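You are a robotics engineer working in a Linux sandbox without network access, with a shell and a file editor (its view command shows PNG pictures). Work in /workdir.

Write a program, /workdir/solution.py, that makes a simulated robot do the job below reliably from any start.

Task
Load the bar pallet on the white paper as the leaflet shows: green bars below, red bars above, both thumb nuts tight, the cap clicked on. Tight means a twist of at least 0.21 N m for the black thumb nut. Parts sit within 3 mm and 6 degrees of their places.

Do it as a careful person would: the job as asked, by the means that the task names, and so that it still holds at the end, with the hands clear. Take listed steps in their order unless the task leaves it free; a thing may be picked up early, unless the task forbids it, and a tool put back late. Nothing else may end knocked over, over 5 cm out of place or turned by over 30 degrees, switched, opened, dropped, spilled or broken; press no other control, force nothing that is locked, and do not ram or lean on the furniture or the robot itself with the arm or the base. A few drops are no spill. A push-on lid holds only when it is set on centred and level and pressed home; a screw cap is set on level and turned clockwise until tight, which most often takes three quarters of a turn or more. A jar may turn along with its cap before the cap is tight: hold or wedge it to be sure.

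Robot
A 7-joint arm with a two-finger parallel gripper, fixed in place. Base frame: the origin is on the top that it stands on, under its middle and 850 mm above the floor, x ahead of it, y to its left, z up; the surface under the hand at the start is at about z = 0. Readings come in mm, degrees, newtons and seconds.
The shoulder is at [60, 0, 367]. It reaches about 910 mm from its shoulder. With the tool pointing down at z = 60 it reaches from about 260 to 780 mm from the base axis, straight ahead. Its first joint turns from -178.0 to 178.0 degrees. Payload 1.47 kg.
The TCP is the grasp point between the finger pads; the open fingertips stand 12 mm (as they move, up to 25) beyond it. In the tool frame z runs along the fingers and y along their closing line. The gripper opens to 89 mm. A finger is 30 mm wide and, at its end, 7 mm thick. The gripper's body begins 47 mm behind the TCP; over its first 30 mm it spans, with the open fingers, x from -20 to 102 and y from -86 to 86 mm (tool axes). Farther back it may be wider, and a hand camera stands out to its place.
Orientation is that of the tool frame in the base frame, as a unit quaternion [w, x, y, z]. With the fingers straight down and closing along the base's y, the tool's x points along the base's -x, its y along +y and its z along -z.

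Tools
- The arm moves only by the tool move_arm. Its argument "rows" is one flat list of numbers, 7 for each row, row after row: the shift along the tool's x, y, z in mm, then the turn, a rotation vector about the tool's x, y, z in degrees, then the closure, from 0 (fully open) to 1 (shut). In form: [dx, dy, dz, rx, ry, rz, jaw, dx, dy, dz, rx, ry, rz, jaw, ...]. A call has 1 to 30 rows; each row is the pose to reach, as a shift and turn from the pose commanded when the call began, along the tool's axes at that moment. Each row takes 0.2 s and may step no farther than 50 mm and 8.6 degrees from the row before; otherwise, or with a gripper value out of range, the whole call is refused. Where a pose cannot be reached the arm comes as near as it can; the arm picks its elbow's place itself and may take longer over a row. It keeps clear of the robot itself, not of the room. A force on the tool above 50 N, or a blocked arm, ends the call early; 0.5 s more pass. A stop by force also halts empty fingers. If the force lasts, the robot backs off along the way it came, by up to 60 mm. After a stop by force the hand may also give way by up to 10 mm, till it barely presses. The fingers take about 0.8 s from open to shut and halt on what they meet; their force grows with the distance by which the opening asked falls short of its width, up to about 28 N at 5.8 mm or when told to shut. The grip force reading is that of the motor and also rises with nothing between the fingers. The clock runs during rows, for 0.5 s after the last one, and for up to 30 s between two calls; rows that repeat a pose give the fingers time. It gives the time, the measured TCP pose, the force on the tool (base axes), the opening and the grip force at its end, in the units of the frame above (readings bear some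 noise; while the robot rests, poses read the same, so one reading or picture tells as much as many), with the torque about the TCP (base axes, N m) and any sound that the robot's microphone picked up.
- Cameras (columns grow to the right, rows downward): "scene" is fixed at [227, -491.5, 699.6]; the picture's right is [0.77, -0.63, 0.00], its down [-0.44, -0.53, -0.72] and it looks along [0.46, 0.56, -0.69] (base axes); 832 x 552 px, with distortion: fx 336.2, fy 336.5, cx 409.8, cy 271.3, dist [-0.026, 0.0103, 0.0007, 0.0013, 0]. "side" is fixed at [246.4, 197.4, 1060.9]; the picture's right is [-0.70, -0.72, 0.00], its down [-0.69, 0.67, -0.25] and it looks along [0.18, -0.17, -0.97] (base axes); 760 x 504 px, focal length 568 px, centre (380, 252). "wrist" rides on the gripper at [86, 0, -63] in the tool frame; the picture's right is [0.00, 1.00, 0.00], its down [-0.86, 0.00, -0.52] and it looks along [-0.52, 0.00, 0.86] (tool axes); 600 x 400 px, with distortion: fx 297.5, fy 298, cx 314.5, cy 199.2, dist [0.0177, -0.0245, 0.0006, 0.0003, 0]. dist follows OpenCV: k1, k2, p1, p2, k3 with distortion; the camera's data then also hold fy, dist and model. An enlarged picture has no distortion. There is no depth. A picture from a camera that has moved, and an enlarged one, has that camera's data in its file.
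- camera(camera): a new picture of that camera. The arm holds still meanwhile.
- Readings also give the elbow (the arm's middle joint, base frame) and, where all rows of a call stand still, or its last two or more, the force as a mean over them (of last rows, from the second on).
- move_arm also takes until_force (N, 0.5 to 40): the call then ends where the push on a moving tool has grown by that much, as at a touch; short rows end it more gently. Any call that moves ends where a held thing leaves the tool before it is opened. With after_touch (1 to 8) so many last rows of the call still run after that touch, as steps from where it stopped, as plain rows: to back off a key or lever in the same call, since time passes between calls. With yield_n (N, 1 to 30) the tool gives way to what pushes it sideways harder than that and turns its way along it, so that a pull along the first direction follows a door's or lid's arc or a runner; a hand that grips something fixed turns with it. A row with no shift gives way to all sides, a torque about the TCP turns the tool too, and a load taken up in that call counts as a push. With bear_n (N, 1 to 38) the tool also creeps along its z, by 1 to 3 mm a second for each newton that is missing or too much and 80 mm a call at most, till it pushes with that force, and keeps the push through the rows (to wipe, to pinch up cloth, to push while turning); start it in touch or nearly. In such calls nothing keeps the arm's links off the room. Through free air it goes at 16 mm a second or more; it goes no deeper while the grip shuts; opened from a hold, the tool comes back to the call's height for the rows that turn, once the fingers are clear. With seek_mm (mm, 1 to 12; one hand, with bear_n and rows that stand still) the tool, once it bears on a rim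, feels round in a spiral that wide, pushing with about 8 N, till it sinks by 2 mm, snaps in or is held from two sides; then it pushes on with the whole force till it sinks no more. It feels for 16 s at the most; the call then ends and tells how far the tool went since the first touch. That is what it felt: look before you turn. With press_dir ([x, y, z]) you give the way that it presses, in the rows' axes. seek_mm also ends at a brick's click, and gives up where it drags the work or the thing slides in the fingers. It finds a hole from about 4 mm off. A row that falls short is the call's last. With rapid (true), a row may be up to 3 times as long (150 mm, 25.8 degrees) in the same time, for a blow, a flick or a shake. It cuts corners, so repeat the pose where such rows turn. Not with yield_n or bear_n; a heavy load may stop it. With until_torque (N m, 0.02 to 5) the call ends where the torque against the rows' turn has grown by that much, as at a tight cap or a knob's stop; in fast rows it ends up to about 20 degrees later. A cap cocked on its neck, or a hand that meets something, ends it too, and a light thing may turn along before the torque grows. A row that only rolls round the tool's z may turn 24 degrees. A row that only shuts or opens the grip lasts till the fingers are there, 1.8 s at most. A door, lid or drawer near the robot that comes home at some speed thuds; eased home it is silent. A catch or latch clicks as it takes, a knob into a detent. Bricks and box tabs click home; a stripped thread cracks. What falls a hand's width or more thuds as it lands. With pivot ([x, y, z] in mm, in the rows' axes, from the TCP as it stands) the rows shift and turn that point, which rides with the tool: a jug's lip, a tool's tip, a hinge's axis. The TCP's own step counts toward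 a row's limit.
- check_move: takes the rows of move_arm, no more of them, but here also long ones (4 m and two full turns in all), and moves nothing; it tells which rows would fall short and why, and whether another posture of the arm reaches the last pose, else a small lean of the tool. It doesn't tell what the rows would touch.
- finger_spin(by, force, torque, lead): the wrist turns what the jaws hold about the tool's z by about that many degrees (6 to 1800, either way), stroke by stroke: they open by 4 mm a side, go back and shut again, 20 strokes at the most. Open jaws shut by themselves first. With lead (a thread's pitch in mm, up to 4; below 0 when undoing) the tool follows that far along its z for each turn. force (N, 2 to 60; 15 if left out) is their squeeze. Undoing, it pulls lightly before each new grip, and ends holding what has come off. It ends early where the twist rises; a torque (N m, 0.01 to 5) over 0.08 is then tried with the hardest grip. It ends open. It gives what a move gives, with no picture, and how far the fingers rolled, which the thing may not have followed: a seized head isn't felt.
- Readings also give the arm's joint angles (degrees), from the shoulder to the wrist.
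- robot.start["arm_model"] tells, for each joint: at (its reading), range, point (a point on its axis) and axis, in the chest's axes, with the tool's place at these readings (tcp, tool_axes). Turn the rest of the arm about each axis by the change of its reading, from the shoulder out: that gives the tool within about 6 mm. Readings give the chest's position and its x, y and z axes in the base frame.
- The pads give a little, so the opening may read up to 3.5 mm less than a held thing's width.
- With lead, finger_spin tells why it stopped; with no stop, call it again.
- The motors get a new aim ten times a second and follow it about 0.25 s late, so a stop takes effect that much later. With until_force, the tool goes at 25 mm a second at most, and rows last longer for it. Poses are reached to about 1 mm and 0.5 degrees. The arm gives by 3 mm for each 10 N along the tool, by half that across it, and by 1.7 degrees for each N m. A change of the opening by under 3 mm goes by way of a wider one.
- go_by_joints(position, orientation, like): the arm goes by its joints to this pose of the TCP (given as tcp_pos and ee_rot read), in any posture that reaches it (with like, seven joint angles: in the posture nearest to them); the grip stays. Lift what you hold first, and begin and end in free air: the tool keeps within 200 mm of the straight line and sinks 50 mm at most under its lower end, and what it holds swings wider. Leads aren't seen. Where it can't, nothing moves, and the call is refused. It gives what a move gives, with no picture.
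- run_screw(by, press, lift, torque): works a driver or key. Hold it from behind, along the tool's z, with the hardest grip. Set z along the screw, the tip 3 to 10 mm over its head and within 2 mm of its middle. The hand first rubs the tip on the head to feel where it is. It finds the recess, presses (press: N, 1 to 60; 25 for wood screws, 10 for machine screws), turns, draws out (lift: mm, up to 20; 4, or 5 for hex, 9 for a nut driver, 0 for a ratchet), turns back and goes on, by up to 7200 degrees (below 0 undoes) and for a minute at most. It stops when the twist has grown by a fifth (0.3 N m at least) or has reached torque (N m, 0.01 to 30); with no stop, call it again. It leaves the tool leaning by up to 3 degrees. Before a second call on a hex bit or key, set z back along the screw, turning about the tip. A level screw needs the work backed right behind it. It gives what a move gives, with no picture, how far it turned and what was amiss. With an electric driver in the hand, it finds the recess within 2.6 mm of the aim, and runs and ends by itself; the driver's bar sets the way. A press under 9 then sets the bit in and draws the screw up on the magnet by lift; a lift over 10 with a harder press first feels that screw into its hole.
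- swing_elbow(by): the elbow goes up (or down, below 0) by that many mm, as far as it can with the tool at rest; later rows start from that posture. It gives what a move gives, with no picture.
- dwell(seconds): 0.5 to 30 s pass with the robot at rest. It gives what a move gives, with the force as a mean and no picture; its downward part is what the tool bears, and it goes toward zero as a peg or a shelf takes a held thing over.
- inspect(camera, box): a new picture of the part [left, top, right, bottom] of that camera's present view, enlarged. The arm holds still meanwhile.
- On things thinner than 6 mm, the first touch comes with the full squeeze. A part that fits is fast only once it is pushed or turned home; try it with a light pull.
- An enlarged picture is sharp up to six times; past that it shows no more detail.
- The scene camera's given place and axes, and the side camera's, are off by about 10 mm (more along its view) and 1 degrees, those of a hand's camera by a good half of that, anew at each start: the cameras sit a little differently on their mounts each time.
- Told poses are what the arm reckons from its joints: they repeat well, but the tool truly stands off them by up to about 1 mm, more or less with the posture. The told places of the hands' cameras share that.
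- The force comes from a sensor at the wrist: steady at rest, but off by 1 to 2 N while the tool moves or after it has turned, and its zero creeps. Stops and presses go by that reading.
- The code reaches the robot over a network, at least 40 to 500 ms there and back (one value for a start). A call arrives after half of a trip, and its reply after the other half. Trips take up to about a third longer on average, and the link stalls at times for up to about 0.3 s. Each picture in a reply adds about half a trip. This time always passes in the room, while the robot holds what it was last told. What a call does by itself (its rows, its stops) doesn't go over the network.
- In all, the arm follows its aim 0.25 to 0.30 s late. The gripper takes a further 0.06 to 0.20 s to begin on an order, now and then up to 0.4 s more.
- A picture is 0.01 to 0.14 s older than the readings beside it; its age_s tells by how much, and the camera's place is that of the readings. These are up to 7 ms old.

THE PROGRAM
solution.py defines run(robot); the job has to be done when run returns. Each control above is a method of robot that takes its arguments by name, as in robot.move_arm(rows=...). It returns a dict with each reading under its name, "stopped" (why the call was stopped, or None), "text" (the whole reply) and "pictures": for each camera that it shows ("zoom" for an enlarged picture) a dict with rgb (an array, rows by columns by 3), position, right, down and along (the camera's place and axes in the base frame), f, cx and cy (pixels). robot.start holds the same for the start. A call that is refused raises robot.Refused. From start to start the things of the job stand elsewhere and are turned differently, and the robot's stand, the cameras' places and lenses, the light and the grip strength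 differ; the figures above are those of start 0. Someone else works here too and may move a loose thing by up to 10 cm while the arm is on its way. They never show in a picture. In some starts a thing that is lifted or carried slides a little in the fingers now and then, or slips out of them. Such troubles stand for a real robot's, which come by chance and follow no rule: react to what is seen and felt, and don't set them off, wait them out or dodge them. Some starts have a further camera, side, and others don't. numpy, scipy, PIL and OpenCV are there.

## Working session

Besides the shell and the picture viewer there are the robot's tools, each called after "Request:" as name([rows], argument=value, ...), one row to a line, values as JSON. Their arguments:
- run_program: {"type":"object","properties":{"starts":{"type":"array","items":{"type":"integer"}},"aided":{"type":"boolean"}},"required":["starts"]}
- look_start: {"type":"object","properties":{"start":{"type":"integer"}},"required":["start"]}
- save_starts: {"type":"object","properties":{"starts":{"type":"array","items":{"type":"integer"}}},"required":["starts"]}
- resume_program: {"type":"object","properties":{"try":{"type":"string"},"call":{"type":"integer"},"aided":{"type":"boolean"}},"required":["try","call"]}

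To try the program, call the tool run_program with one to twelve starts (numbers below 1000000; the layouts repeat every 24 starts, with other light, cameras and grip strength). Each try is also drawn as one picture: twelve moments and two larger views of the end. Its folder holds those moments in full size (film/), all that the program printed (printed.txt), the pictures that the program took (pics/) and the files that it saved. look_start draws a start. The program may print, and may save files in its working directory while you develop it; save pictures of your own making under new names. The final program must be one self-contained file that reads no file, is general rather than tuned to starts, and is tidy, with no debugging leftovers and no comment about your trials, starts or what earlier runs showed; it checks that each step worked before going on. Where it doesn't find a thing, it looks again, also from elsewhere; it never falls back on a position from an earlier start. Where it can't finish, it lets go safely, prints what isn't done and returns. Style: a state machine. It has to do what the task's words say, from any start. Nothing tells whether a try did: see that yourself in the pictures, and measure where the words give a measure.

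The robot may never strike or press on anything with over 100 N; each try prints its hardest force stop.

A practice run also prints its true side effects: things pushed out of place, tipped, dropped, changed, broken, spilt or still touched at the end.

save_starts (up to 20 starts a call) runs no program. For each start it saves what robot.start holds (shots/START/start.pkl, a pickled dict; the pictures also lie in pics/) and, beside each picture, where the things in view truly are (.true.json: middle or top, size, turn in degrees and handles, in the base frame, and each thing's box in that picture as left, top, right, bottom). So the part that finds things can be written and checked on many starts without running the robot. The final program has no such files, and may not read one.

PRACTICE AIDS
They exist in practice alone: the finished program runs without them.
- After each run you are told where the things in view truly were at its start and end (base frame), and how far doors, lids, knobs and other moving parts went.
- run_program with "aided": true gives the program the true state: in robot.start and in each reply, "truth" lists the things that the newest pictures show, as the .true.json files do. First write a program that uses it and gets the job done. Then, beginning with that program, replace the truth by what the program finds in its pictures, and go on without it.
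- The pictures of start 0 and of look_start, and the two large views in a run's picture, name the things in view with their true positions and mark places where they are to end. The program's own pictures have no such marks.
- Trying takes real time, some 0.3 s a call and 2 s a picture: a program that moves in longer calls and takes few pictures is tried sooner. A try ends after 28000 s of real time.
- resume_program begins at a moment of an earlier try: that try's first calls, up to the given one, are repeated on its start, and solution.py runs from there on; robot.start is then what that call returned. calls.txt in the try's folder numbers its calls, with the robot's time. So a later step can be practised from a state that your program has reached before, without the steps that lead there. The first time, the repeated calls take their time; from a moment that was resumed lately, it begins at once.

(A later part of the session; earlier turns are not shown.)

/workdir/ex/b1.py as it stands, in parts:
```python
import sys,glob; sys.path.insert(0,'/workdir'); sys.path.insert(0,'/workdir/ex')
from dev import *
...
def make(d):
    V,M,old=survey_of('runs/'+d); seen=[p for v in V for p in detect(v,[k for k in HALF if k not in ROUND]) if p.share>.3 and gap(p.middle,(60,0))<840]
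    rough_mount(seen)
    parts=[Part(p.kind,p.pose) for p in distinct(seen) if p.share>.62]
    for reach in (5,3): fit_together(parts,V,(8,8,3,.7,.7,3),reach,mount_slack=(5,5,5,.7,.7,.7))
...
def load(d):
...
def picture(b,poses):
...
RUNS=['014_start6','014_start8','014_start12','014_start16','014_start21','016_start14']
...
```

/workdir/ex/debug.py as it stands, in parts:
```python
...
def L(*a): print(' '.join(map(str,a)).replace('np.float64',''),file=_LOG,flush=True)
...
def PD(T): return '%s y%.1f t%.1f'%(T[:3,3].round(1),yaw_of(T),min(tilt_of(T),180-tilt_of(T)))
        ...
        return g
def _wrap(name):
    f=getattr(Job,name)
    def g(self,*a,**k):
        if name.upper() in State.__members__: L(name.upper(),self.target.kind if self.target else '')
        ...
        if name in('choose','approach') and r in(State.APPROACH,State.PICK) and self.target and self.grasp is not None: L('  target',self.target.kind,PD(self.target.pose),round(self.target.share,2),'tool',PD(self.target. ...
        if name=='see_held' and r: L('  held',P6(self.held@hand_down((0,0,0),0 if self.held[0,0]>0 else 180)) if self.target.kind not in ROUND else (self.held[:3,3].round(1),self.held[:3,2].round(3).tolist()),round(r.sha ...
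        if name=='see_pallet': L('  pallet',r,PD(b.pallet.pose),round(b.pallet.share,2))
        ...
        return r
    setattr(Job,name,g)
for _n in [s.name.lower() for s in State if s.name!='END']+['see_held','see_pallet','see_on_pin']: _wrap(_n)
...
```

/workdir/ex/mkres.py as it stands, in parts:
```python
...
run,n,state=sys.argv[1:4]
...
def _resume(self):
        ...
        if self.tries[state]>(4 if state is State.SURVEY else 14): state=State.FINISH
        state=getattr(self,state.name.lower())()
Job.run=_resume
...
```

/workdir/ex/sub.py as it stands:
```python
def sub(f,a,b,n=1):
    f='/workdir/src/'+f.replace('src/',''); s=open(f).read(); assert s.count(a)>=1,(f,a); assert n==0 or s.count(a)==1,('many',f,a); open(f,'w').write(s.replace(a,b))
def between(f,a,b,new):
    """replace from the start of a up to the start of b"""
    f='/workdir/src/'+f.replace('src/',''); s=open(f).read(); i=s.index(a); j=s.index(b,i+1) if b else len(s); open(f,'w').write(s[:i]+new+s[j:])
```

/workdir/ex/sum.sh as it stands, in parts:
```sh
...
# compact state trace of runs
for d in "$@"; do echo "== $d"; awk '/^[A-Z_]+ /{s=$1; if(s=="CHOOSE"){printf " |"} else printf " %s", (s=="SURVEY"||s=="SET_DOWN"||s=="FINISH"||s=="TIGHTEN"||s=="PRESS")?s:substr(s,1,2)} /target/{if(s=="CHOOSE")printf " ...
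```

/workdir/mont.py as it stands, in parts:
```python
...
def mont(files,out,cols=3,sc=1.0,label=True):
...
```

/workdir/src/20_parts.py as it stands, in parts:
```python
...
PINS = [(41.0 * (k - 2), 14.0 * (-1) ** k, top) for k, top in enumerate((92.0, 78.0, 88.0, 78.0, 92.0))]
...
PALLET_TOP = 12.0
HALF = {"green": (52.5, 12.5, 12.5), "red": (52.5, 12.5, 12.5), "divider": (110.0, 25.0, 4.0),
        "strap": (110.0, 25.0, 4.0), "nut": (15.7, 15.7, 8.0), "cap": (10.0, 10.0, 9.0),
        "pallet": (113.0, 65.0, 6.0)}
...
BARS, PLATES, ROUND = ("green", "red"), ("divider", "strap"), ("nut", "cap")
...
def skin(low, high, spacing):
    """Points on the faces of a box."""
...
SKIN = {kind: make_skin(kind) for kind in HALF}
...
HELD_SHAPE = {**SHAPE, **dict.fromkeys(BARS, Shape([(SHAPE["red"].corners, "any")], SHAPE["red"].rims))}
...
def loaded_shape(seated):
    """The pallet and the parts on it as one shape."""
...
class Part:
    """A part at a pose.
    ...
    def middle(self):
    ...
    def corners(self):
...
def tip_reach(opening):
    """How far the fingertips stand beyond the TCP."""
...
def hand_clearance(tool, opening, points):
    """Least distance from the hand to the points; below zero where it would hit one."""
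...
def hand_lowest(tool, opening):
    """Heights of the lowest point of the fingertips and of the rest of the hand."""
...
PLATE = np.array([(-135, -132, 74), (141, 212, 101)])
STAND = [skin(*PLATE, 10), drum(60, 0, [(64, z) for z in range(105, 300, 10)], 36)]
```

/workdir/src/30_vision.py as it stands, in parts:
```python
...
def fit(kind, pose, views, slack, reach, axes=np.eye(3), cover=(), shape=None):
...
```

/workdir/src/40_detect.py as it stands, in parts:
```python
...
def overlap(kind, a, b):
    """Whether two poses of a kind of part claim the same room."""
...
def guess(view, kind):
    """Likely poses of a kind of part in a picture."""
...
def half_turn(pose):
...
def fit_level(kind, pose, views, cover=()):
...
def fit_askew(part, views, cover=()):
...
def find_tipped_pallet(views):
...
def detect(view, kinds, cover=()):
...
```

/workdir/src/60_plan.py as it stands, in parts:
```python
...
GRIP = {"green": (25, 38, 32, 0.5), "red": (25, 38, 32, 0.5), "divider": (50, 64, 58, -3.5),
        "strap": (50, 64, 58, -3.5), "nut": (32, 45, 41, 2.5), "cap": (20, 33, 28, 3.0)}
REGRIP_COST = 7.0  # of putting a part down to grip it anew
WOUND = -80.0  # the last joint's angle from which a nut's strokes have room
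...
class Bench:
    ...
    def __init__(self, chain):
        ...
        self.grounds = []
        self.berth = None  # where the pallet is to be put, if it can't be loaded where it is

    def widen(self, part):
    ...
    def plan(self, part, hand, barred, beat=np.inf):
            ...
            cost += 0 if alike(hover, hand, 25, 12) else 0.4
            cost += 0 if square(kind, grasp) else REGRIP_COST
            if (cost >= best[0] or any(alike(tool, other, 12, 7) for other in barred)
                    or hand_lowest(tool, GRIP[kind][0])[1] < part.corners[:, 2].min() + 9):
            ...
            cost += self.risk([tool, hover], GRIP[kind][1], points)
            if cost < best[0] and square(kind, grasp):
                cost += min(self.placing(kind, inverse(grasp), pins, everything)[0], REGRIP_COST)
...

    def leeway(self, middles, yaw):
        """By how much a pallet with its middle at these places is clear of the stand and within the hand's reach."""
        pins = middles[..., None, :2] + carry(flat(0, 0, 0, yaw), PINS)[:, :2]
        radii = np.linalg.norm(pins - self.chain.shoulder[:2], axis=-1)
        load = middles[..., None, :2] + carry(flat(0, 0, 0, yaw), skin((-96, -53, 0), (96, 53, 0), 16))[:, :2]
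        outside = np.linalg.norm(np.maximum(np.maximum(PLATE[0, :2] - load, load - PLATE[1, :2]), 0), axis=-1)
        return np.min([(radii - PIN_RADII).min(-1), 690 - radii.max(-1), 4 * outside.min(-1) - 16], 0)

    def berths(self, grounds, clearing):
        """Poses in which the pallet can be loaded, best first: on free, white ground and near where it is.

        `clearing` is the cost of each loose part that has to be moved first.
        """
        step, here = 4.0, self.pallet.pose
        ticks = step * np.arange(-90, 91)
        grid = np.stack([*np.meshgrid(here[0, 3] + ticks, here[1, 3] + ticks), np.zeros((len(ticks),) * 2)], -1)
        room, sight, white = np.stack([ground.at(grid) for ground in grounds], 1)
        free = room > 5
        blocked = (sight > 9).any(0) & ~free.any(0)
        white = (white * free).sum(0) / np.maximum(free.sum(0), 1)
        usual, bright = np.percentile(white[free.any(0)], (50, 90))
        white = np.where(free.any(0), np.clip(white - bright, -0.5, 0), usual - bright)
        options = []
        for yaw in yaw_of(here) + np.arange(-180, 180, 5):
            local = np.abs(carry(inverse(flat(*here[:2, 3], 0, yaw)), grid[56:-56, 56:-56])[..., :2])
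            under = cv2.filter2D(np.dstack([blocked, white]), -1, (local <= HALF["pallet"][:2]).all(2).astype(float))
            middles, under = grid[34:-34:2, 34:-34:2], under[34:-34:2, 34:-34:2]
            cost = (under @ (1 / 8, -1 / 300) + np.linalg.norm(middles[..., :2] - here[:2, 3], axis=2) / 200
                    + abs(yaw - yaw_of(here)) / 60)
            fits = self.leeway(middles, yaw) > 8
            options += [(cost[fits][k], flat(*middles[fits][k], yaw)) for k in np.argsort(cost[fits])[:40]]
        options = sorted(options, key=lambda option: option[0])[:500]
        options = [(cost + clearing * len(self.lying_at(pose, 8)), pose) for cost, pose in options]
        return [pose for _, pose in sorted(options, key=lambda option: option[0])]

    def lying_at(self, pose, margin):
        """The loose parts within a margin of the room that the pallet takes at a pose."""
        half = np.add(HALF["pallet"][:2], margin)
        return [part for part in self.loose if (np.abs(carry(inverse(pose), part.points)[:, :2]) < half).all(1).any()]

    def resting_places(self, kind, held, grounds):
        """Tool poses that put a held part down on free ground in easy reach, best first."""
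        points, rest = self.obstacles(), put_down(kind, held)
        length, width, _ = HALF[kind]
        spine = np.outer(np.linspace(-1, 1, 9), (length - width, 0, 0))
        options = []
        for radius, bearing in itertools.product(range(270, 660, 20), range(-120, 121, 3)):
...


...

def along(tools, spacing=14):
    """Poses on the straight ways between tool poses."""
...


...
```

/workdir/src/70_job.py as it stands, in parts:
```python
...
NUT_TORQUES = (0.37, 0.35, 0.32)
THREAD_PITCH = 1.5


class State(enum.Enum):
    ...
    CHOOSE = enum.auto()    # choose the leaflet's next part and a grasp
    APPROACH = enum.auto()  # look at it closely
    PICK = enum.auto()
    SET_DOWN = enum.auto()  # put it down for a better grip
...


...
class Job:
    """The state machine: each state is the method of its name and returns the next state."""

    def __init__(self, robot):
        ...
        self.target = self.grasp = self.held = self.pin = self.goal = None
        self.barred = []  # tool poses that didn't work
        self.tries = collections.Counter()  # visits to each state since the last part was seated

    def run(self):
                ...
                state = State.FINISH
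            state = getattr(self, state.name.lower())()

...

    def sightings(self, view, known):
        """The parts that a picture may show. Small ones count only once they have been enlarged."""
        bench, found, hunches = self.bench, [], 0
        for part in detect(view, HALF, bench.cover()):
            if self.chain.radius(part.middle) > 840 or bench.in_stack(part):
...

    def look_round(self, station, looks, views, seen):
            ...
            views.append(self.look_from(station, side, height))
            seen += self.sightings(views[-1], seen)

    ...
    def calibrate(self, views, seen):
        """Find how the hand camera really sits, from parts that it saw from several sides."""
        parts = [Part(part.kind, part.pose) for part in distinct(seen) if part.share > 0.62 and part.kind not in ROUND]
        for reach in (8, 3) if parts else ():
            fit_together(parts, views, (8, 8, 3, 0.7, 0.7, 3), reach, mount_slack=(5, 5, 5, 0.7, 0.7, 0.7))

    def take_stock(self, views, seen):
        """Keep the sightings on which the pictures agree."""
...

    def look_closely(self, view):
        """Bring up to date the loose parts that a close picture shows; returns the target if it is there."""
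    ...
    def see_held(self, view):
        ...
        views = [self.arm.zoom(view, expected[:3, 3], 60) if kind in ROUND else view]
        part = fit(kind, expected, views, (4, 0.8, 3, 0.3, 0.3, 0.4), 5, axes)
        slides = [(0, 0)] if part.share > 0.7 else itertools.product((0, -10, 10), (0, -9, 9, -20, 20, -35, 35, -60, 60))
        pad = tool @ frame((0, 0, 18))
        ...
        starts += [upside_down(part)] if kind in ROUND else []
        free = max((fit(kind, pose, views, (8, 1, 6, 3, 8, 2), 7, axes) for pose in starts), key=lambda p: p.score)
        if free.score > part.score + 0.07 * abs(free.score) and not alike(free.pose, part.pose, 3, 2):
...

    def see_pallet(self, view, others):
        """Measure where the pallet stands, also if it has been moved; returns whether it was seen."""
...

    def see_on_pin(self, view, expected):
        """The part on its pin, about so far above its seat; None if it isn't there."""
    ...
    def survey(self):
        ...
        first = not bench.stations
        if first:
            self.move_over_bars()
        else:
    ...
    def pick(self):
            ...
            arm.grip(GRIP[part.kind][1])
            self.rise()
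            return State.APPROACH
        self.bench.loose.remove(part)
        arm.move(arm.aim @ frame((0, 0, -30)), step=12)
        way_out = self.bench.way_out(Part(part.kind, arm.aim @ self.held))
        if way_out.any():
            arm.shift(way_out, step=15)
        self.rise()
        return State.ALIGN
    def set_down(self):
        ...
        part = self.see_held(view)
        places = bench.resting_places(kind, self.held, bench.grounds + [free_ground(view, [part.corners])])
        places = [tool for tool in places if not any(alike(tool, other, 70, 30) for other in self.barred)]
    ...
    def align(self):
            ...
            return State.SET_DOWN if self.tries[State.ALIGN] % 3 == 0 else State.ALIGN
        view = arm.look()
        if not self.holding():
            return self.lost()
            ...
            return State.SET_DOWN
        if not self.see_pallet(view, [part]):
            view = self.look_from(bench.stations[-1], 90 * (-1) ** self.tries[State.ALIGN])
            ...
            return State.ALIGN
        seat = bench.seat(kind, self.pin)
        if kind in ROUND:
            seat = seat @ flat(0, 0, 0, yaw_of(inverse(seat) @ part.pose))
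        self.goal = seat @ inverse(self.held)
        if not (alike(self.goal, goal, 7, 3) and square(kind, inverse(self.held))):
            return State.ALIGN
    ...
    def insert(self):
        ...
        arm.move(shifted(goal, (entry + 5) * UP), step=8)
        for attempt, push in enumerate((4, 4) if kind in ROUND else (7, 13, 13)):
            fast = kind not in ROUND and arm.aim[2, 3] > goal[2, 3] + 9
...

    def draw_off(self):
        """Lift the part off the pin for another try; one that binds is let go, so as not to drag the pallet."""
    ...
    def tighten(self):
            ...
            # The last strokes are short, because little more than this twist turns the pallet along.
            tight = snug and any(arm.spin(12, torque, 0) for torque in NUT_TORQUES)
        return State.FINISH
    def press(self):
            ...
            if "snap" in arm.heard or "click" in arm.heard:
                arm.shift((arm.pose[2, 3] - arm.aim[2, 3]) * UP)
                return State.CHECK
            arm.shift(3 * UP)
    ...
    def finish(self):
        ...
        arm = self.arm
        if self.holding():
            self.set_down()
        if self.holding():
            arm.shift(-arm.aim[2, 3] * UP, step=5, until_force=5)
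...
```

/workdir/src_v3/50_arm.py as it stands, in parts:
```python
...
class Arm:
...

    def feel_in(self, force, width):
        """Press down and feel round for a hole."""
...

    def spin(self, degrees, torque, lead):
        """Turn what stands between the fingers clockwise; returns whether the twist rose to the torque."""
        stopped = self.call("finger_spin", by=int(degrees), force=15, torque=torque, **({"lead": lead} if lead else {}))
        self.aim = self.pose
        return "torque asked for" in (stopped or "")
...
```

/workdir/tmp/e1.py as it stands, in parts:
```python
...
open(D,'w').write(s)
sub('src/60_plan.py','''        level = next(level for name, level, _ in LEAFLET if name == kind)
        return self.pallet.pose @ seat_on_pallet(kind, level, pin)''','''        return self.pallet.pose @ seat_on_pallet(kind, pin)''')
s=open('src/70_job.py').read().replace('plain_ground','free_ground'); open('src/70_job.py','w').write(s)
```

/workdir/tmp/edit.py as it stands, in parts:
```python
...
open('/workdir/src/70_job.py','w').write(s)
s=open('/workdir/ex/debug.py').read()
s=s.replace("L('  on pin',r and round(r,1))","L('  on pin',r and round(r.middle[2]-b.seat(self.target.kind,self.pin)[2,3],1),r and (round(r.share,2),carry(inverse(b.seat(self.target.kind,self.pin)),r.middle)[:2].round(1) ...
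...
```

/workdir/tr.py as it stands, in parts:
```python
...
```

View /workdir/tmp/a.png

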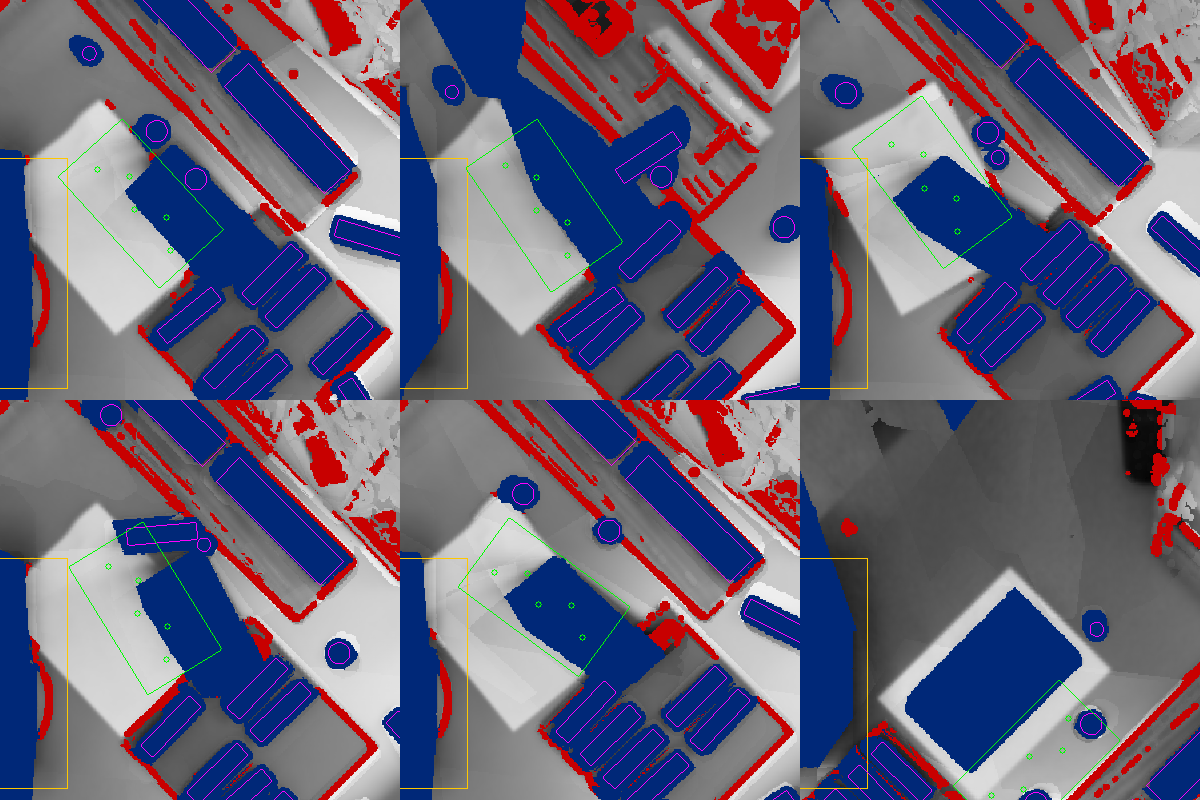

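```bash
cd /workdir && cat > tmp/e.py <<'E'
import sys; sys.path.insert(0,'/workdir/ex')
from sub import *
# ---- plan
between('60_plan.py','    def berths(','    def lying_at(','''    def berths(self, clearing):
        """Poses in which the pallet can be loaded, best first: on free, white ground and near where it is.

        `clearing` is the cost of each loose part that has to be moved first.
        """
        here, ticks = self.pallet.pose, np.arange(-360.0, 361, 4)
        grid = np.stack([*np.meshgrid(here[0, 3] + ticks, here[1, 3] + ticks), np.zeros((len(ticks),) * 2)], -1)
        room, sight, white = np.stack([ground.at(grid) for ground in self.grounds], 1)
        free = room > 5
        blocked = (sight > 9).any(0) & ~free.any(0)
        white, count = (cv2.GaussianBlur(layer.sum(0, dtype=float), (0, 0), 6) for layer in (white * free, free))
        white = white / np.maximum(count, 1e-9)
        grey = np.clip(np.percentile(white, 90) - white, 0, 0.5)
        middles, options = grid[34:-34:2, 34:-34:2], []
        for change in range(-180, 180, 5):
            yaw = yaw_of(here) + change
            local = carry(inverse(flat(*here[:2, 3], 0, yaw)), grid[56:-56, 56:-56])[..., :2]
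            footprint = (np.abs(local) <= np.add(HALF["pallet"][:2], 4)).all(2).astype(float)
            cost = cv2.filter2D(blocked / 8 + grey / 300, -1, footprint)[34:-34:2, 34:-34:2]
            cost += (np.linalg.norm(middles[..., :2] - here[:2, 3], axis=2) + 3 * abs(change)) / (200 if self.tipped() else 40)
            fits = self.leeway(middles, yaw) > 8
            options += [(cost[fits][k], flat(*middles[fits][k], yaw)) for k in np.argsort(cost[fits])[:60]]
        options = sorted(options, key=lambda option: option[0])[:900]
        options = [(cost + clearing * len(self.lying_at(pose, 7)), pose) for cost, pose in options]
        return [pose for _, pose in sorted(options, key=lambda option: option[0])]

''')
sub('60_plan.py','''    def leeway(''','''    def tipped(self):
        return tilt_of(self.pallet.pose) > 30

    def leeway(''')
sub('60_plan.py','''    def resting_places(''','''    def raising(self):
        """Tool poses that take the tipped pallet by its upper edge, stand it on the lower one and lift it."""
        pose = self.pallet.pose @ self.edge_side()
        over, points = tilt_of(pose) - 90, self.obstacles()
        best = (np.inf, None)
        for lean, spin in itertools.product(np.linspace(over, 0, 5), (0, 180)):
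            way = [shifted(hinged(pose, -over * share, PALLET_TOP), 8 * share * UP)
                   @ at_edge((lean - over) * (1 - share), GRIP["pallet"][0], spin) for share in np.linspace(0, 1, 11)]
            way.append(hand_down(self.chain.within(way[-1][:3, 3] * (1, 1, 0) + 225 * UP, 280, 600), yaw_of(way[-1])))
            cost = (over - lean) / 12 + self.risk([way[0] @ frame((0, 0, -70)), way[0]], GRIP["pallet"][1], points)
            cost += self.risk([way[5], way[-2], way[-1]], GRIP["pallet"][0], self.obstacles(self.pallet))
            if cost < best[0]:
                best = (cost, way)
        return best[1]

    def edge_side(self):
        """The turn of the pallet's frame that brings the tipped pallet's upper edge to its -y side."""
        return flat(0, 0, 0, 180 * (self.pallet.pose[2, 1] > 0))

    def can_lay(self, berth, spins):
        """Whether the hand and the pallet that it holds by the edge have room to come down on a berth."""
        base = berth @ self.edge_side()
        landing = hinged(base, LANDING)
        swept = np.vstack([carry(pose @ self.edge_side(), SKIN["pallet"])
                           for pose in along([over_landing(base, landing), landing]) + [hinged(base, LANDING / 2)]])
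        if ((swept > PLATE[0] - 7) & (swept < PLATE[1] + 7)).all(1).any():
            return False
        points = np.vstack(STAND + [part.points for part in self.loose if part not in self.lying_at(berth, 14)])
        for spin in spins:
            tool = landing @ at_edge(0, GRIP["pallet"][0], spin)
            way = letting_down(base, spin)
            if self.risk([over_landing(base, tool), tool, way[0], way[8], way[-1]], GRIP["pallet"][2], points) < 4:
                return True
        return False

    def pin_grip(self, berth):
        """In the pallet's frame, a tool pose at the middle pin that has room both here and on a berth, or None."""
        x, y, _ = PINS[2]
        tips = max([55.0] + [part.corners[:, 2].max() - self.pallet.middle[2] + 3 for part in self.stack()])
        points = np.vstack(STAND + [part.points for part in self.loose])
        grips = [hand_down((x, y, tips + tip_reach(10)), yaw) for yaw in (0, 180)]
        costs = [self.risk([self.pallet.pose @ grip, berth @ grip], 36, points) for grip in grips]
        return grips[np.argmin(costs)] if min(costs) < np.inf else None

    def find_berth(self):
        """Where the pallet has to be put before it can be loaded; None if it can stay."""
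        if self.tipped():
            return next((pose for pose in self.berths(0.4) if self.can_lay(pose, (0, 180))), None)
        if self.leeway(self.pallet.middle, yaw_of(self.pallet.pose)) > (-4 if self.seated else 2):
            return None
        return next((pose for pose in self.berths(0.4)[:20] if self.pin_grip(pose) is not None), None)

    def resting_places(''')
sub('60_plan.py','''        points, rest = self.obstacles(), put_down(kind, held)
''','''        points, rest = self.obstacles(), put_down(kind, held)
        if self.berth is not None:
            points = np.vstack([points, carry(self.berth, skin((-135, -100, 0), (135, 100, 0), 10))])
''')
sub('60_plan.py','''            cost += 0 if square(kind, grasp) else REGRIP_COST
''','''            direct = square(kind, grasp) and self.berth is None
            cost += 0 if direct else REGRIP_COST
''')
sub('60_plan.py','if cost < best[0] and square(kind, grasp):','if cost < best[0] and direct:')
sub('60_plan.py','''"cap": (20, 33, 28, 3.0)}
''','''"cap": (20, 33, 28, 3.0),
        "pallet": (12, 56, 60, 6.0)}
EDGE_DEPTH = 18.0  # how far the fingers reach over the pallet's edge
LANDING = 42.0  # the pallet's tilt when its lower edge touches down
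''')
sub('60_plan.py','''def along(tools''','''def hinged(pose, tilt, level=0.0):
    """The pallet turned about the long edge on its +y side, at a level above its underside."""
    return pose @ frame((0, 65, level), turn((-tilt, 0, 0))) @ frame((0, -65, -level))


def at_edge(steeper, opening, spin):
    """In the pallet's frame, the tool that bears its -y edge with the fingers so much steeper than the pallet."""
    aside = opening / 2 + 0.2 * min(steeper, 0)
    return frame((0, -65, 0), turn((-90 - steeper, 0, 0))) @ flat(0, -aside, EDGE_DEPTH - tip_reach(opening), spin)


def over_landing(base, pose):
    return shifted(pose, 55 * UP - 25 * base[:3, 1])


def letting_down(base, spin):
    """Tool poses in which the lower of the open fingers lets the pallet's edge down, then slides out under it."""
    last_lean, opening = 30.0, GRIP["pallet"][2]
    last_height = 3 + EDGE_DEPTH * np.cos(np.radians(last_lean)) + 7 * np.sin(np.radians(last_lean))
    ends = (LANDING - np.degrees((opening - PALLET_TOP) / 260), 90 - LANDING), (np.degrees(last_height / 130), last_lean)
    way = [hinged(base, tilt) @ at_edge(90 - tilt - lean, opening, spin) for tilt, lean in np.linspace(*ends, 9)]
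    return way + [shifted(way[-1], -distance * base[:3, 1]) for distance in range(2, 26, 2)]


def along(tools''')
# ---- arm
between('50_arm.py','    def feel_in(','    def spin(','''    def follow(self, poses):
        """Pass through poses, one row for each; returns whether the move ran to its end."""
        changes = [inverse(self.aim) @ pose for pose in poses]
        stopped = self.call("move_arm", rows=[float(v) for change in changes
                                              for v in (*change[:3, 3], *turn_of(change), self.closure)])
        arrived = not stopped and np.linalg.norm(poses[-1][:3, 3] - self.pose[:3, 3]) < 10
        self.aim = poses[-1] if arrived else self.pose
        return arrived

    def wiggle(self, first, last):
        """Press down lightly and feel round in a spiral between two radii, so that a hole finds its pin."""
        spiral = [radius * heading(45 * k) - depth * UP
                  for k, (radius, depth) in enumerate(np.linspace((first, 1.0), (last, 2.4), 28))]
        self.follow([shifted(self.aim, shift) for shift in spiral + [-2.4 * UP] * 2])

''')
sub('50_arm.py','def spin(self, degrees, torque, lead):','def spin(self, degrees, torque, lead=0):')
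sub('50_arm.py','force=15, torque=torque, **({"lead": lead} if lead else {}))','torque=torque,\n                            **({"force": 9, "lead": lead} if lead else {}))')
# ---- job
J='70_job.py'
sub(J,'''    APPROACH = enum.auto()  # look at it closely
''','''    RAISE = enum.auto()     # lift a pallet that has tipped over
    LAY = enum.auto()       # and lay it down on the paper
    SHIFT = enum.auto()     # move a pallet that stands too near the robot
    APPROACH = enum.auto()  # look closely at the part
''')
sub(J,'''        self.barred = []  # tool poses that didn't work
''','''        self.way = None  # by which the pallet was raised
        self.clicked = False
        self.barred = []  # tool poses that didn't work
''')
sub(J,'state = getattr(self, state.name.lower())()','state = getattr(self, "on_" + state.name.lower())()')
sub(J,'each state is the method of its name and returns','each state has its method, which returns')
for n in 'survey choose approach pick set_down align insert tighten press check finish'.split(): sub(J,'    def %s(self):'%n,'    def on_%s(self):'%n)
sub(J,'            self.set_down()\n','            self.on_set_down()\n')
sub(J,'def sightings(self, view, known):','def sightings(self, view, known, cover):')
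sub(J,'detect(view, HALF, bench.cover())','detect(view, HALF, cover)')
sub(J,'self.sightings(views[-1], seen)','self.sightings(views[-1], seen, self.bench.cover())')
sub(J,'''        parts = [Part(part.kind, part.pose) for part in distinct(seen)''','''        rough_mount(seen)
        parts = [Part(part.kind, part.pose) for part in distinct(seen)''')
sub(J,'for reach in (8, 3) if parts','for reach in (5, 3) if parts')
between(J,'    def take_stock(','    def look_closely(','''    def find_pallet(self, views, seen):
        """Find the pallet in the pictures, and any of the leaflet's next parts that already sits on it."""
        bench = self.bench
        if not (bench.seated and self.see_pallet(views, [])):
            pallets = [fit_level("pallet", first.pose, views) for first in distinct(seen) if first.kind == "pallet"]
            pallets = [part for part in pallets if part.share > 0.65 and part.agreed > 0.35 and part.score > 150]
            bench.pallet = max(pallets, key=lambda p: p.score, default=None) or find_tipped_pallet(views) or bench.pallet
        kind, pins = bench.next_step()
        for pin in pins if bench.pallet and not bench.tipped() and kind not in ROUND else ():
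            part = fit(kind, bench.seat(kind, pin), views, (1, 1, 2, 0.5, 0.5, 2), 3, cover=bench.cover())
            if part.share > SURE and part.agreed > 0.4 and alike(part.pose, bench.seat(kind, pin), 4, 5):
                bench.seated.append((kind, pin))

    def take_stock(self, views, seen):
        """Keep the sightings of loose parts on which the pictures agree."""
        bench, cover, parts = self.bench, self.bench.cover(), []
        for first in distinct([part for part in seen if part.kind != "pallet"]):
            if first.kind in ROUND:
                part = fit(first.kind, first.pose, views + first.views, (8, 8, 6, 1, 1, 1), 8, cover=cover)
                sure = first.share + part.agreed > (1.48 if self.tries[State.SURVEY] < 3 else 1.2)
            else:
                part = fit_level(first.kind, first.pose, views, cover)
                if part.share < SURE and first.kind == bench.next_step()[0]:
                    part = fit_askew(part, first.views + [v for v in views if v is not first.views[0]], cover)
                sure = part.share > SURE and part.agreed > 0.35
            if sure and not bench.in_stack(part):
                parts.append(part)
        bench.loose = distinct(parts)
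        for part in bench.loose + [bench.pallet]:
            bench.widen(part)
        bench.grounds = [Ground(view, [part.points for part in bench.loose + [bench.pallet]]) for view in views]

''')
sub(J,'''part = fit(kind, expected, views, (4, 0.8, 3, 0.3, 0.3, 0.4), 5, axes)
        slides = [(0, 0)] if part.share > 0.7 else itertools''','''part = fit(kind, expected, views, (4, 0.8, 3, 0.3, 0.3, 0.4), 5, axes, shape=HELD_SHAPE[kind])
        settled = part.share > (0.88 if kind in BARS else 0.7)
        slides = [(0, 0)] if settled else itertools''')
sub(J,'''free = max((fit(kind, pose, views, (8, 1, 6, 3, 8, 2), 7, axes) for pose in starts), key=lambda p: p.score)''',
'''free = max((fit(kind, pose, views, (8, 1, 6, 3, 8, 2), 7, axes, shape=part.shape) for pose in starts),
                   key=lambda p: p.score)''')
between(J,'    def see_pallet(','    def see_on_pin(','''    def see_pallet(self, views, others):
        """Measure where the pallet stands, also if it has been moved; returns whether it was seen."""
        bench, known = self.bench, self.bench.pallet.pose
        in_front = [part.corners for part in others]

        def fitted(pose, reach, shape=None):
            cover = in_front + [carry(pose @ inverse(known), corners) for corners in bench.cover()]
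            return fit("pallet", pose, views, (6, 6, 0.1, 0.05, 0.05, 3), reach, cover=cover, shape=shape)

        pallet = fitted(known, 5)
        if pallet.agreed < 0.75:
            loaded = loaded_shape(bench.seated)
            starts = [pose if pose[:3, 0] @ known[:3, 0] > 0 else half_turn(pose) for pose in guess(views[-1], "pallet")]
            starts = [shifted(pose, (known[2, 3] - pose[2, 3]) * UP) for pose in starts if gap(pose, known) < 130]
            starts += [known @ frame((x, y, 0)) for x in (-40, -20, 0, 20, 40) for y in (-20, 0, 20)]
            starts += [known @ flat(x, 0, 0, yaw) @ frame((-x, 0, 0)) for x in (-82, 0, 82) for yaw in (-22, -11, 11, 22)]
            rough = sorted((fitted(pose, 12, loaded) for pose in starts), key=lambda p: -p.score)[:4]
            best = max((fitted(part.pose, 4, loaded) for part in [pallet] + rough), key=lambda p: p.score)
            pallet = fitted(best.pose, 3)
        if pallet.share > 0.5:
            bench.pallet = pallet
            bench.widen(pallet)
        return pallet.share > 0.5

''')
sub(J,'self.see_pallet(view, ','self.see_pallet([view], ',0)
between(J,'''        if first:
            self.calibrate''','    def on_approach(','''        if not bench.seated:
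            self.calibrate(views, seen)
        self.find_pallet(views, seen)
        if bench.pallet is None:
            return State.SURVEY
        self.take_stock(views, seen)
        return State.CHOOSE

    def choose_among(self, parts):
        """Make the part with the best grasp the target; returns whether any can be gripped."""
        best = np.inf
        for part in sorted(parts, key=lambda p: abs(self.chain.radius(p.middle) - 420)):
            cost, grasp = self.bench.plan(part, self.arm.aim, self.barred, best - 0.5)
            if grasp is not None:
                best, self.grasp, self.target = cost, grasp, part
        return best < np.inf

    def on_choose(self):
        bench = self.bench
        kind, pins = bench.next_step()
        if kind is None:
            return State.FINISH
        bench.berth = bench.find_berth()
        if bench.berth is not None and self.choose_among(bench.lying_at(bench.berth, 14)):
            return State.APPROACH
        if bench.tipped():
            return State.SURVEY if bench.berth is None else State.RAISE
        if bench.berth is not None and self.tries[State.SHIFT] < 3:
            return State.SHIFT
        bench.berth = None
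        parts = [part for part in bench.loose if part.kind == kind]
        for part, pin in itertools.product(parts, pins) if kind == "nut" or self.clicked else ():
            if gap(part.middle, bench.seat(kind, pin)) < 7 and part.middle[2] > bench.seat(kind, pin)[2, 3] - 8:
                self.target, self.pin = part, pin
                bench.loose.remove(part)
                return State.TIGHTEN if kind == "nut" else State.CHECK
        in_the_way = [part for part in parts if overlap("pallet", bench.pallet.pose, part.pose)]
        if self.choose_among(in_the_way) or self.choose_among([part for part in parts if part not in in_the_way]):
            return State.APPROACH
        self.barred = []
        return State.SURVEY

    def on_raise(self):
        arm, bench = self.arm, self.bench
        self.target, self.way = bench.pallet, bench.raising()
        if self.way is None or not self.go(self.way[0] @ frame((0, 0, -90))):
            return State.SURVEY
        pallet = fit("pallet", bench.pallet.pose, [arm.look()] + bench.pallet.views, (3, 3, 2, 2, 2, 2), 3)
        if fit("pallet", pallet.pose, pallet.views[:1], (2, 2, 2, 1, 1, 1), 4).share < 0.4:
            return State.SURVEY
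        bench.pallet = pallet
        self.way = bench.raising() or self.way
        arm.grip(GRIP["pallet"][1])
        if arm.move(self.way[0] @ frame((0, 0, -40)), step=12) and arm.move(self.way[0], step=5, until_force=6):
            arm.grip(0)
            self.held = inverse(self.way[-2]) @ shifted(
                hinged(pallet.pose @ bench.edge_side(), 90 - tilt_of(pallet.pose), PALLET_TOP), 8 * UP)
            if arm.follow(self.way[1:-1]) and arm.move(self.way[-1], step=10, swing=2) and self.holding():
                return State.LAY
            self.put_back()
        return self.lost()

    def put_back(self):
        """Lean the pallet back on to its pins."""
        if self.arm.opening > 5 and self.arm.move(self.way[-2], step=5, until_force=10):
            self.arm.follow(self.way[-3::-1])

    def on_lay(self):
        arm, bench = self.arm, self.bench
        view, cover = arm.look(), [carry(arm.pose @ self.held @ bench.edge_side(), SKIN["pallet"])]
        for part in self.sightings(view, bench.loose, cover):
            if part.kind in ROUND and part.share > 0.8 and bench.beyond(part.middle) < 0:
                bench.loose.append(part)
        bench.grounds.append(Ground(view, cover + [part.points for part in bench.loose]))
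        spin = 180 * (self.held[0, 0] < 0)
        berth = next((pose for pose in bench.berths(9) if not bench.lying_at(pose, 5) and bench.can_lay(pose, [spin])), None)
        if berth is None or not self.holding():
            self.put_back()
            return self.lost()
        base = berth @ bench.edge_side()
        tool = hinged(base, LANDING) @ inverse(self.held)
        if arm.move(over_landing(base, tool), step=8, swing=3) and arm.move(shifted(tool, 12 * UP), step=5, until_force=8):
            arm.move(shifted(tool, -10 * UP), step=2, until_force=5)
        early = arm.pose[2, 3] - tool[2, 3]
        if early > 14 and self.holding():
            arm.move(over_landing(base, tool), step=8)
            arm.move(self.way[-1], step=8, swing=3)
            self.put_back()
        if early > 14 or not self.holding():
            return self.lost()
        self.held = None
        arm.grip(GRIP["pallet"][2])
        arm.follow(letting_down(shifted(base, early * base[:3, 1]), spin))
        self.rise()
        bench.pallet = Part("pallet", berth)
        self.tries[State.SURVEY] = 0
        return State.SURVEY

    def on_shift(self):
        arm, bench = self.arm, self.bench
        grip = bench.pin_grip(bench.berth)
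        first = bench.pallet.pose
        if not (self.go(backed_off(first @ grip)) and self.see_pallet([arm.look()], [])):
            return State.SURVEY
        if not alike(first, bench.pallet.pose, 8, 4):
            return State.CHOOSE
        arm.grip(36)
        tool = bench.pallet.pose @ grip
        if arm.move(shifted(tool, 45 * UP), step=15) and arm.move(tool, step=5, until_force=6):
            arm.grip(0)
        if 5 < arm.opening < 14:
            arm.shift(7 * UP, step=2, until_force=14)
            arm.move(shifted(bench.berth @ grip, (arm.aim[2, 3] - grip[2, 3]) * UP), step=4, swing=1.5, until_force=15)
            arm.shift((tool[2, 3] - arm.aim[2, 3]) * UP, step=2)
            pose = arm.pose @ inverse(grip)
            bench.pallet = Part("pallet", flat(*pose[:2, 3], first[2, 3], yaw_of(pose)))
        arm.grip(36)
        self.rise()
        return State.CHOOSE if self.see_pallet([arm.look()], []) else State.SURVEY

''')
sub(J,'''            self.rise()
            return State.APPROACH
        self.bench.loose.remove(part)
        arm.move(arm.aim @ frame((0, 0, -30)), step=12)
''','''            self.rise()
            return State.APPROACH if self.tries[State.PICK] % 4 else State.SURVEY
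        self.bench.loose.remove(part)
        if overlap("pallet", self.bench.pallet.pose, part.pose) and not arm.shift(12 * UP, step=2, until_force=8):
            self.barred.append(tool)
            return self.lost()
        arm.move(arm.aim @ frame((0, 0, -30)), step=12)
''')
sub(J,'''        self.rise()
        return State.ALIGN

    def on_set_down''','''        self.rise()
        return State.ALIGN if self.bench.berth is None else State.SET_DOWN

    def on_set_down''')
sub(J,'free_ground(view, [part.corners])','Ground(view, [part.corners])')
between(J,'        for attempt, push in enumerate','    def draw_off(','''        height, stalls = np.inf, 0
        for attempt in range(6):
            push = 4 if kind in ROUND else 11 if attempt else 7
            fast = kind not in ROUND and arm.aim[2, 3] > goal[2, 3] + 9
            touched = fast and not arm.move(shifted(goal, 6 * UP), step=5, until_force=push)
            touched = touched or not arm.move(shifted(goal, -5 * UP), step=2, until_force=push)
            if not self.holding():
                return self.lost()
            before, height = height, arm.pose[2, 3] - goal[2, 3]
            stalls = stalls + 1 if before - height < 3 else 0
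            if not touched or height > entry + 4:
                break
            if kind in ROUND and height < entry - 3:
                return State.TIGHTEN if kind == "nut" else State.PRESS
            if kind not in ROUND and (abs(height) < 3.5 or (stalls and height < entry - 2 * HALF[kind][2] - 3)):
                return State.CHECK
            if stalls == len(SPIRALS):
                break
            arm.wiggle(*SPIRALS[stalls])
            arm.shift(3.4 * UP)
        return self.draw_off()

''')
sub(J,'THREAD_PITCH = 1.5\n','THREAD_PITCH = 1.5\nSPIRALS = ((0.7, 2.0), (1.5, 3.2))\n')
sub(J,'arm.spin(12, torque, 0)','arm.spin(12, torque)')
sub(J,'''                arm.shift((arm.pose[2, 3] - arm.aim[2, 3]) * UP)
''','''                self.clicked = True
                arm.shift((arm.pose[2, 3] - arm.aim[2, 3]) * UP)
''')
sub(J,'''        view = arm.look()
        self.see_pallet([view], [Part(kind, bench.seat(kind, self.pin))])''','''        seat = bench.seat(kind, self.pin)
        if gap(arm.aim, seat) > 70:
            self.go(hand_down((*seat[:2, 3], CRUISE), self.chain.bearing(seat[:3, 3]) + 90))
        view = arm.look()
        self.see_pallet([view], [Part(kind, seat)])''')
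sub(J,'''        if self.holding():
            self.on_set_down()
''','''        if self.holding() and self.target.kind == "pallet":
            self.put_back()
            self.lost()
        if self.holding():
            self.on_set_down()
''')
s=open('/workdir/ex/debug.py').read()
s=s.replace("""def _wrap(name):
    f=getattr(Job,name)""","""def _wrap(name):
    full='on_'+name if name.upper() in State.__members__ else name
    f=getattr(Job,full)""").replace("setattr(Job,name,g)","setattr(Job,full,g)")
s=s.replace("        if name=='see_held'","        if name in('choose','lay') and b.berth is not None: L('  berth',PD(b.berth),'pallet',PD(b.pallet.pose),'cpu %.1f'%(_time.process_time()-t))\n        if name=='see_held'")
s=s.replace("            kk={a:b","            if n=='move_arm' and len(k['rows'])==210 and len(k)==1: k=dict(k,wig=1)\n            kk={a:b")
open('/workdir/ex/debug.py','w').write(s)
s=open('/workdir/ex/mkres.py').read().replace("getattr(self,state.name.lower())","getattr(self,'on_'+state.name.lower())"); open('/workdir/ex/mkres.py','w').write(s)
s=open('/workdir/ex/sum.sh').read().replace('/seek_mm/','/wig/').replace('s=="PRESS"','s=="PRESS"||s=="RAISE"||s=="LAY"||s=="SHIFT"'); open('/workdir/ex/sum.sh','w').write(s)
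E
python3 tmp/e.py && cat > ex/b2.py <<'E'
import sys; sys.path.insert(0,'/workdir'); sys.path.insert(0,'/workdir/ex')
from dev import *
from b1 import *
ims=[]
for d in RUNS:
    b,V=load(d); t=time.time(); B=b.find_berth(); t1=time.time()-t
    print(d,b.pallet.middle.round(),round(yaw_of(b.pallet.pose)),'->',B is not None and (B[:2,3].round(),round(yaw_of(B)),[p.kind for p in b.lying_at(B,14)]),'%.1fs'%t1,flush=True)
    poses=[B] if B is not None else []
    if b.tipped():
        w=b.raising(); print('   raise',w and (w[0][:3,3].round(),round(180-tilt_of(w[0])),round(yaw_of(w[0])),b.chain.posture(w[0]).round(),w[-2][:3,3].round(),w[-1][:3,3].round()))
        for spin in (0,180):
            B2=next((p for p in b.berths(9) if not b.lying_at(p,5) and b.can_lay(p,[spin])),None); print('   final',spin,B2 is not None and (B2[:2,3].round(),round(yaw_of(B2))))
            if B2 is not None: poses.append(B2)
    ims.append(picture(b,poses))
mont(ims,'tmp/a.png',3)
base=flat(0,0,0,0); way=letting_down(base,0)
for k,(tilt) in enumerate(list(np.linspace(LANDING-10.6,9.7,9))+[7,5,3,1.5,1,0,0]):
    P=carry(hinged(base,tilt),SKIN['pallet']); print(k,way[k][:3,3].round(),round(180-tilt_of(way[k])),np.round(hand_lowest(way[k],60),1),round(hand_clearance(way[k],60,P[carry(inverse(hinged(base,tilt)),P)[:,1]>-40]),1))
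E
python3 ex/b2.py
```

```text
014_start6 [363. 129.  74.] 132 -> (array([291., 145.]), 152, ['nut', 'nut']) 2.8s
   raise (array([339., 102., 135.]), 9, -48, array([ 21., -10.,  -1., 168.,  21.,  16.,  48.]), array([389., 146., 157.]), array([389., 146., 225.]))
   final 0 False
   final 180 False
014_start8 [352. 142.  77.] 125 -> (array([272., 166.]), 125, []) 2.4s
   raise (array([318., 130., 138.]), 9, -55, array([ 28., -10.,   1., 166., -22.,  24., 105.]), array([371., 169., 160.]), array([371., 169., 225.]))
   final 0 (array([272., 166.]), 125)
   final 180 (array([272., 166.]), 125)
014_start12 [326. 128.  76.] 147 -> (array([270., 128.]), 117, ['green', 'red']) 3.4s
   raise (array([300., 104., 137.]), 8, 147, array([  23.,  -17.,    1.,  174.,  -19.,   19., -104.]), array([334., 160., 159.]), array([334., 160., 225.]))
   final 0 (array([270., 144.]), 117)
   final 180 (array([270., 144.]), 117)
014_start16 [362. 121.  80.] 122 -> (array([274., 153.]), 122, ['red']) 2.5s
   raise (array([326., 112., 140.]), 11, 122, array([ 25., -11.,   1., 166., -25.,  25., -73.]), array([381., 149., 163.]), array([381., 149., 225.]))
   final 0 False
   final 180 False
014_start21 [336. 122.  77.] 143 -> (array([272., 162.]), 153, []) 2.6s
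   raise (array([308., 100., 138.]), 9, 143, array([  22.,  -16.,    1.,  173.,  -21.,   20., -101.]), array([345., 154., 161.]), array([345., 154., 225.]))
   final 0 (array([272., 162.]), 153)
   final 180 (array([272., 162.]), 153)
016_start14 [331.  25.  -1.] 45 -> (array([355.,  25.]), 45, []) 2.5s
0 [  0. -28.  92.] 48 [50.5 59.5] 13.3
1 [  0. -30.  86.] 46 [44.9 54.5] 14.1
2 [  0. -32.  80.] 44 [39.1 49.5] 15.1
3 [  0. -34.  73.] 41 [33.3 44.3] 16.3
4 [  0. -35.  67.] 39 [27.3 39.1] 17.6
5 [  0. -36.  60.] 37 [21.3 33.7] 19.0
6 [  0. -37.  53.] 34 [15.2 28.3] 16.9
7 [  0. -38.  46.] 32 [ 9.1 22.8] 13.6
8 [  0. -39.  39.] 30 [ 2.9 17.2] 9.3
9 [  0. -41.  39.] 30 [ 2.9 17.2] 11.5
10 [  0. -43.  39.] 30 [ 2.9 17.2] 12.4
11 [  0. -45.  39.] 30 [ 2.9 17.2] 13.2
12 [  0. -47.  39.] 30 [ 2.9 17.2] 14.1
13 [  0. -49.  39.] 30 [ 2.9 17.2] 15.8
14 [  0. -51.  39.] 30 [ 2.9 17.2] 17.2
15 [  0. -53.  39.] 30 [ 2.9 17.2] 19.2
```

```bash
cd /workdir && cat > tmp/e.py <<'E'
import sys; sys.path.insert(0,'/workdir/ex')
from sub import *
P='60_plan.py'
sub(P,'LANDING = 42.0','LANDING = 36.0')
sub(P,'''        self.berth = None  # where the pallet is to be put, if it can't be loaded where it is
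''','''        self.berth = None  # where the pallet is to be put, if it isn't to be loaded where it is
        self.home = None  # the place on the paper for a pallet that had tipped over
''')
between(P,'    def leeway(','    def lying_at(','''    def leeway(self, middles, yaw):
        """By how much a pallet with its middle at these places is clear of the stand and within the hand's reach."""
        pose, middles = flat(0, 0, 0, yaw), middles[..., None, :2]
        radii = np.linalg.norm(middles + carry(pose, PINS)[:, :2] - self.chain.shoulder[:2], axis=-1)
        bulk = carry(pose, skin((-96, -53, 0), (96, 53, 0), 16))
        if self.tipped():
            landing = hinged(pose @ self.edge_side(), LANDING) @ self.edge_side()
            bulk = np.vstack([bulk, carry(landing, np.add(PINS, (0, 0, 8)))])
        bulk = middles + bulk[:, :2]
        outside = np.linalg.norm(np.maximum(np.maximum(PLATE[0, :2] - bulk, bulk - PLATE[1, :2]), 0), axis=-1)
        return np.min([(radii - PIN_RADII).min(-1), 690 - radii.max(-1), 4 * outside.min(-1) - 16], 0)

    def berths(self, near, spread, clearing):
        """Poses in which the pallet can be loaded, best first: on free, white ground and near a pose.

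        Each `spread` of distance costs one, and `clearing` is the cost if loose parts have to be moved first.
        """
        ticks = np.arange(-560.0, 561, 4)
        grid = np.stack([*np.meshgrid(near[0, 3] + ticks, near[1, 3] + ticks), np.zeros((len(ticks),) * 2)], -1)
        room, sight, white = np.stack([ground.at(grid) for ground in self.grounds], 1)
        free, seen = room > 5, (sight > 9).any(0)
        white, count = (cv2.GaussianBlur(layer.sum(0, dtype=float), (0, 0), 6) for layer in (white * free, free))
        white = white / np.maximum(count, 1e-9)
        grey = np.clip(np.percentile(white[90:-90, 90:-90], 90) - white, 0, 0.3)
        ground = (seen & ~free.any(0)) / 8 + (grey + 0.2 * ~seen) / 300
        taken = np.zeros(ground.shape)
        for part in self.loose:
            cv2.fillConvexPoly(taken, cv2.convexHull(((part.corners - grid[0, 0])[:, :2] / 4 + 0.5).astype(np.int32)), 1)
        middles, options = grid[40:-40:2, 40:-40:2], []
        for change in range(-180, 180, 6):
            yaw = yaw_of(near) + change
            x, y, _ = carry(inverse(flat(*near[:2, 3], 0, yaw) @ self.edge_side()), grid[105:-105, 105:-105]).transpose(2, 0, 1)
            footprint = (np.abs(x) < 119) & (np.abs(y) < 71) | (self.tipped() & (np.abs(x) < 21) & (np.abs(y + 70) < 30))
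            cost, parts = (cv2.filter2D(layer, -1, footprint.astype(float))[40:-40:2, 40:-40:2] for layer in (ground, taken))
            cost += clearing * (parts > 0.5) + (np.linalg.norm((middles - near[:3, 3])[..., :2], axis=2) + 2 * abs(change)) / spread
            best = np.unravel_index(np.argsort(cost, None)[:1500], cost.shape)
            best = np.transpose(best)[self.leeway(middles[best], yaw) > 8][:12]
            options += [(cost[row, column], flat(*middles[row, column], yaw)) for row, column in best]
        return [pose for cost, pose in sorted(options, key=lambda option: option[0]) if cost < 18]

''')
between(P,'    def can_lay(','    def pin_grip(','''    def can_lay(self, berth, spin, but=()):
        """Whether the hand that holds the pallet by its edge has room to lay it on a berth."""
        base = berth @ self.edge_side()
        tool, way = hinged(base, LANDING) @ at_edge(0, GRIP["pallet"][0], spin), letting_down(base, spin)
        points = np.vstack(STAND + [part.points for part in self.loose if part not in but])
        return self.risk([over_landing(base, tool), tool, way[0], way[8], way[-1]], GRIP["pallet"][2], points) < 4

''')
between(P,'    def find_berth(','    def resting_places(','''    def find_berth(self):
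        """Where the pallet has to be put before it is loaded; None if it can stay."""
        pose = self.pallet.pose
        if self.tipped():
            self.home = next((berth for berth in self.berths(pose, 200, 0.8)
                              if any(self.can_lay(berth, spin, self.lying_at(berth, 14)) for spin in (0, 180))), None)
            return self.home
        if self.home is not None and gap(self.home, pose) > 45 and not self.seated:
            pose = self.home
        elif self.leeway(self.pallet.middle, yaw_of(pose)) > (-4 if self.seated else 2):
            return None
        return next((berth for berth in self.berths(pose, 40, 0.8)[:20] if self.pin_grip(berth) is not None), None)

''')
sub(P,'return flat(0, 0, 0, 180 * (self.pallet.pose[2, 1] > 0))','return flat(0, 0, 0, 180 * (self.pallet.pose[2, 1] > 0.3))')
sub('70_job.py','''        berth = next((pose for pose in bench.berths(9) if not bench.lying_at(pose, 5) and bench.can_lay(pose, [spin])), None)''',
'''        berth = next((pose for pose in bench.berths(bench.home, 200, np.inf) if bench.can_lay(pose, spin)), None)''')
sub(P,'cost += clearing * (parts > 0.5) + (np','cost[parts > 0.5] += clearing\n            cost += (np')
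s=open('/workdir/ex/b2.py').read()
s=s.replace("b.berths(9) if not b.lying_at(p,5) and b.can_lay(p,[spin])","b.berths(b.home,200,np.inf) if b.can_lay(p,spin)"); s=s[:s.index('base=flat')].replace("print('   raise'","0 and print('   raise'")
open('/workdir/ex/b2.py','w').write(s)
E
python3 tmp/e.py; python3 ex/b2.py
```

```text
014_start6 [363. 129.  74.] 132 -> False 17.7sTraceback (most recent call last):
  File "/workdir/ex/b2.py", line 12, in <module>
    B2=next((p for p in b.berths(b.home,200,np.inf) if b.can_lay(p,spin)),None); print('   final',spin,B2 is not None and (B2[:2,3].round(),round(yaw_of(B2))))
                        ~~~~~~~~^^^^^^^^^^^^^^^^^^^
  File "/workdir/src/60_plan.py", line 165, in berths
    grid = np.stack([*np.meshgrid(near[0, 3] + ticks, near[1, 3] + ticks), np.zeros((len(ticks),) * 2)], -1)
                                  ~~~~^^^^^^
TypeError: 'NoneType' object is not subscriptable
```

```bash
cd /workdir && cat > ex/b3.py <<'E'
import sys; sys.path.insert(0,'/workdir'); sys.path.insert(0,'/workdir/ex')
from dev import *
from b1 import *
b,V=load('014_start8'); t=time.time(); B=b.berths(b.pallet.pose,200,.8); print(len(B),time.time()-t,[(p[:2,3].round().tolist(),round(yaw_of(p))) for p in B[:4]])
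base=B[0]
for spin in (0,180):
    tool,way=hinged(base,LANDING)@at_edge(0,12,spin),letting_down(base,spin)
    for T in [over_landing(base,tool),tool,way[0],way[8],way[-1]]:
        j=b.chain.posture(T); print(T[:3,3].round(),None if j is None else j.round(),round(max(b.beyond(p) for p in carry(T,BULK))),round(b.risk([T],60,b.obstacles(b.pallet)),1))
E
python3 ex/b3.py
```

```text
720 1.0101878643035889 [([696.0, -2.0], 125), ([256.0, 158.0], 113), ([264.0, 158.0], 125), ([264.0, 158.0], 131)]
[752.  36. 140.] None 316 inf
[731.  22.  85.] None 294 inf
[727.  19.  82.] None 290 inf
[728.  20.  39.] None 220 inf
[748.  33.  39.] None 241 inf
[752.  36. 140.] None 316 inf
[731.  22.  85.] None 294 inf
[727.  19.  82.] None 290 inf
[728.  20.  39.] None 220 inf
[748.  33.  39.] None 241 inf
```

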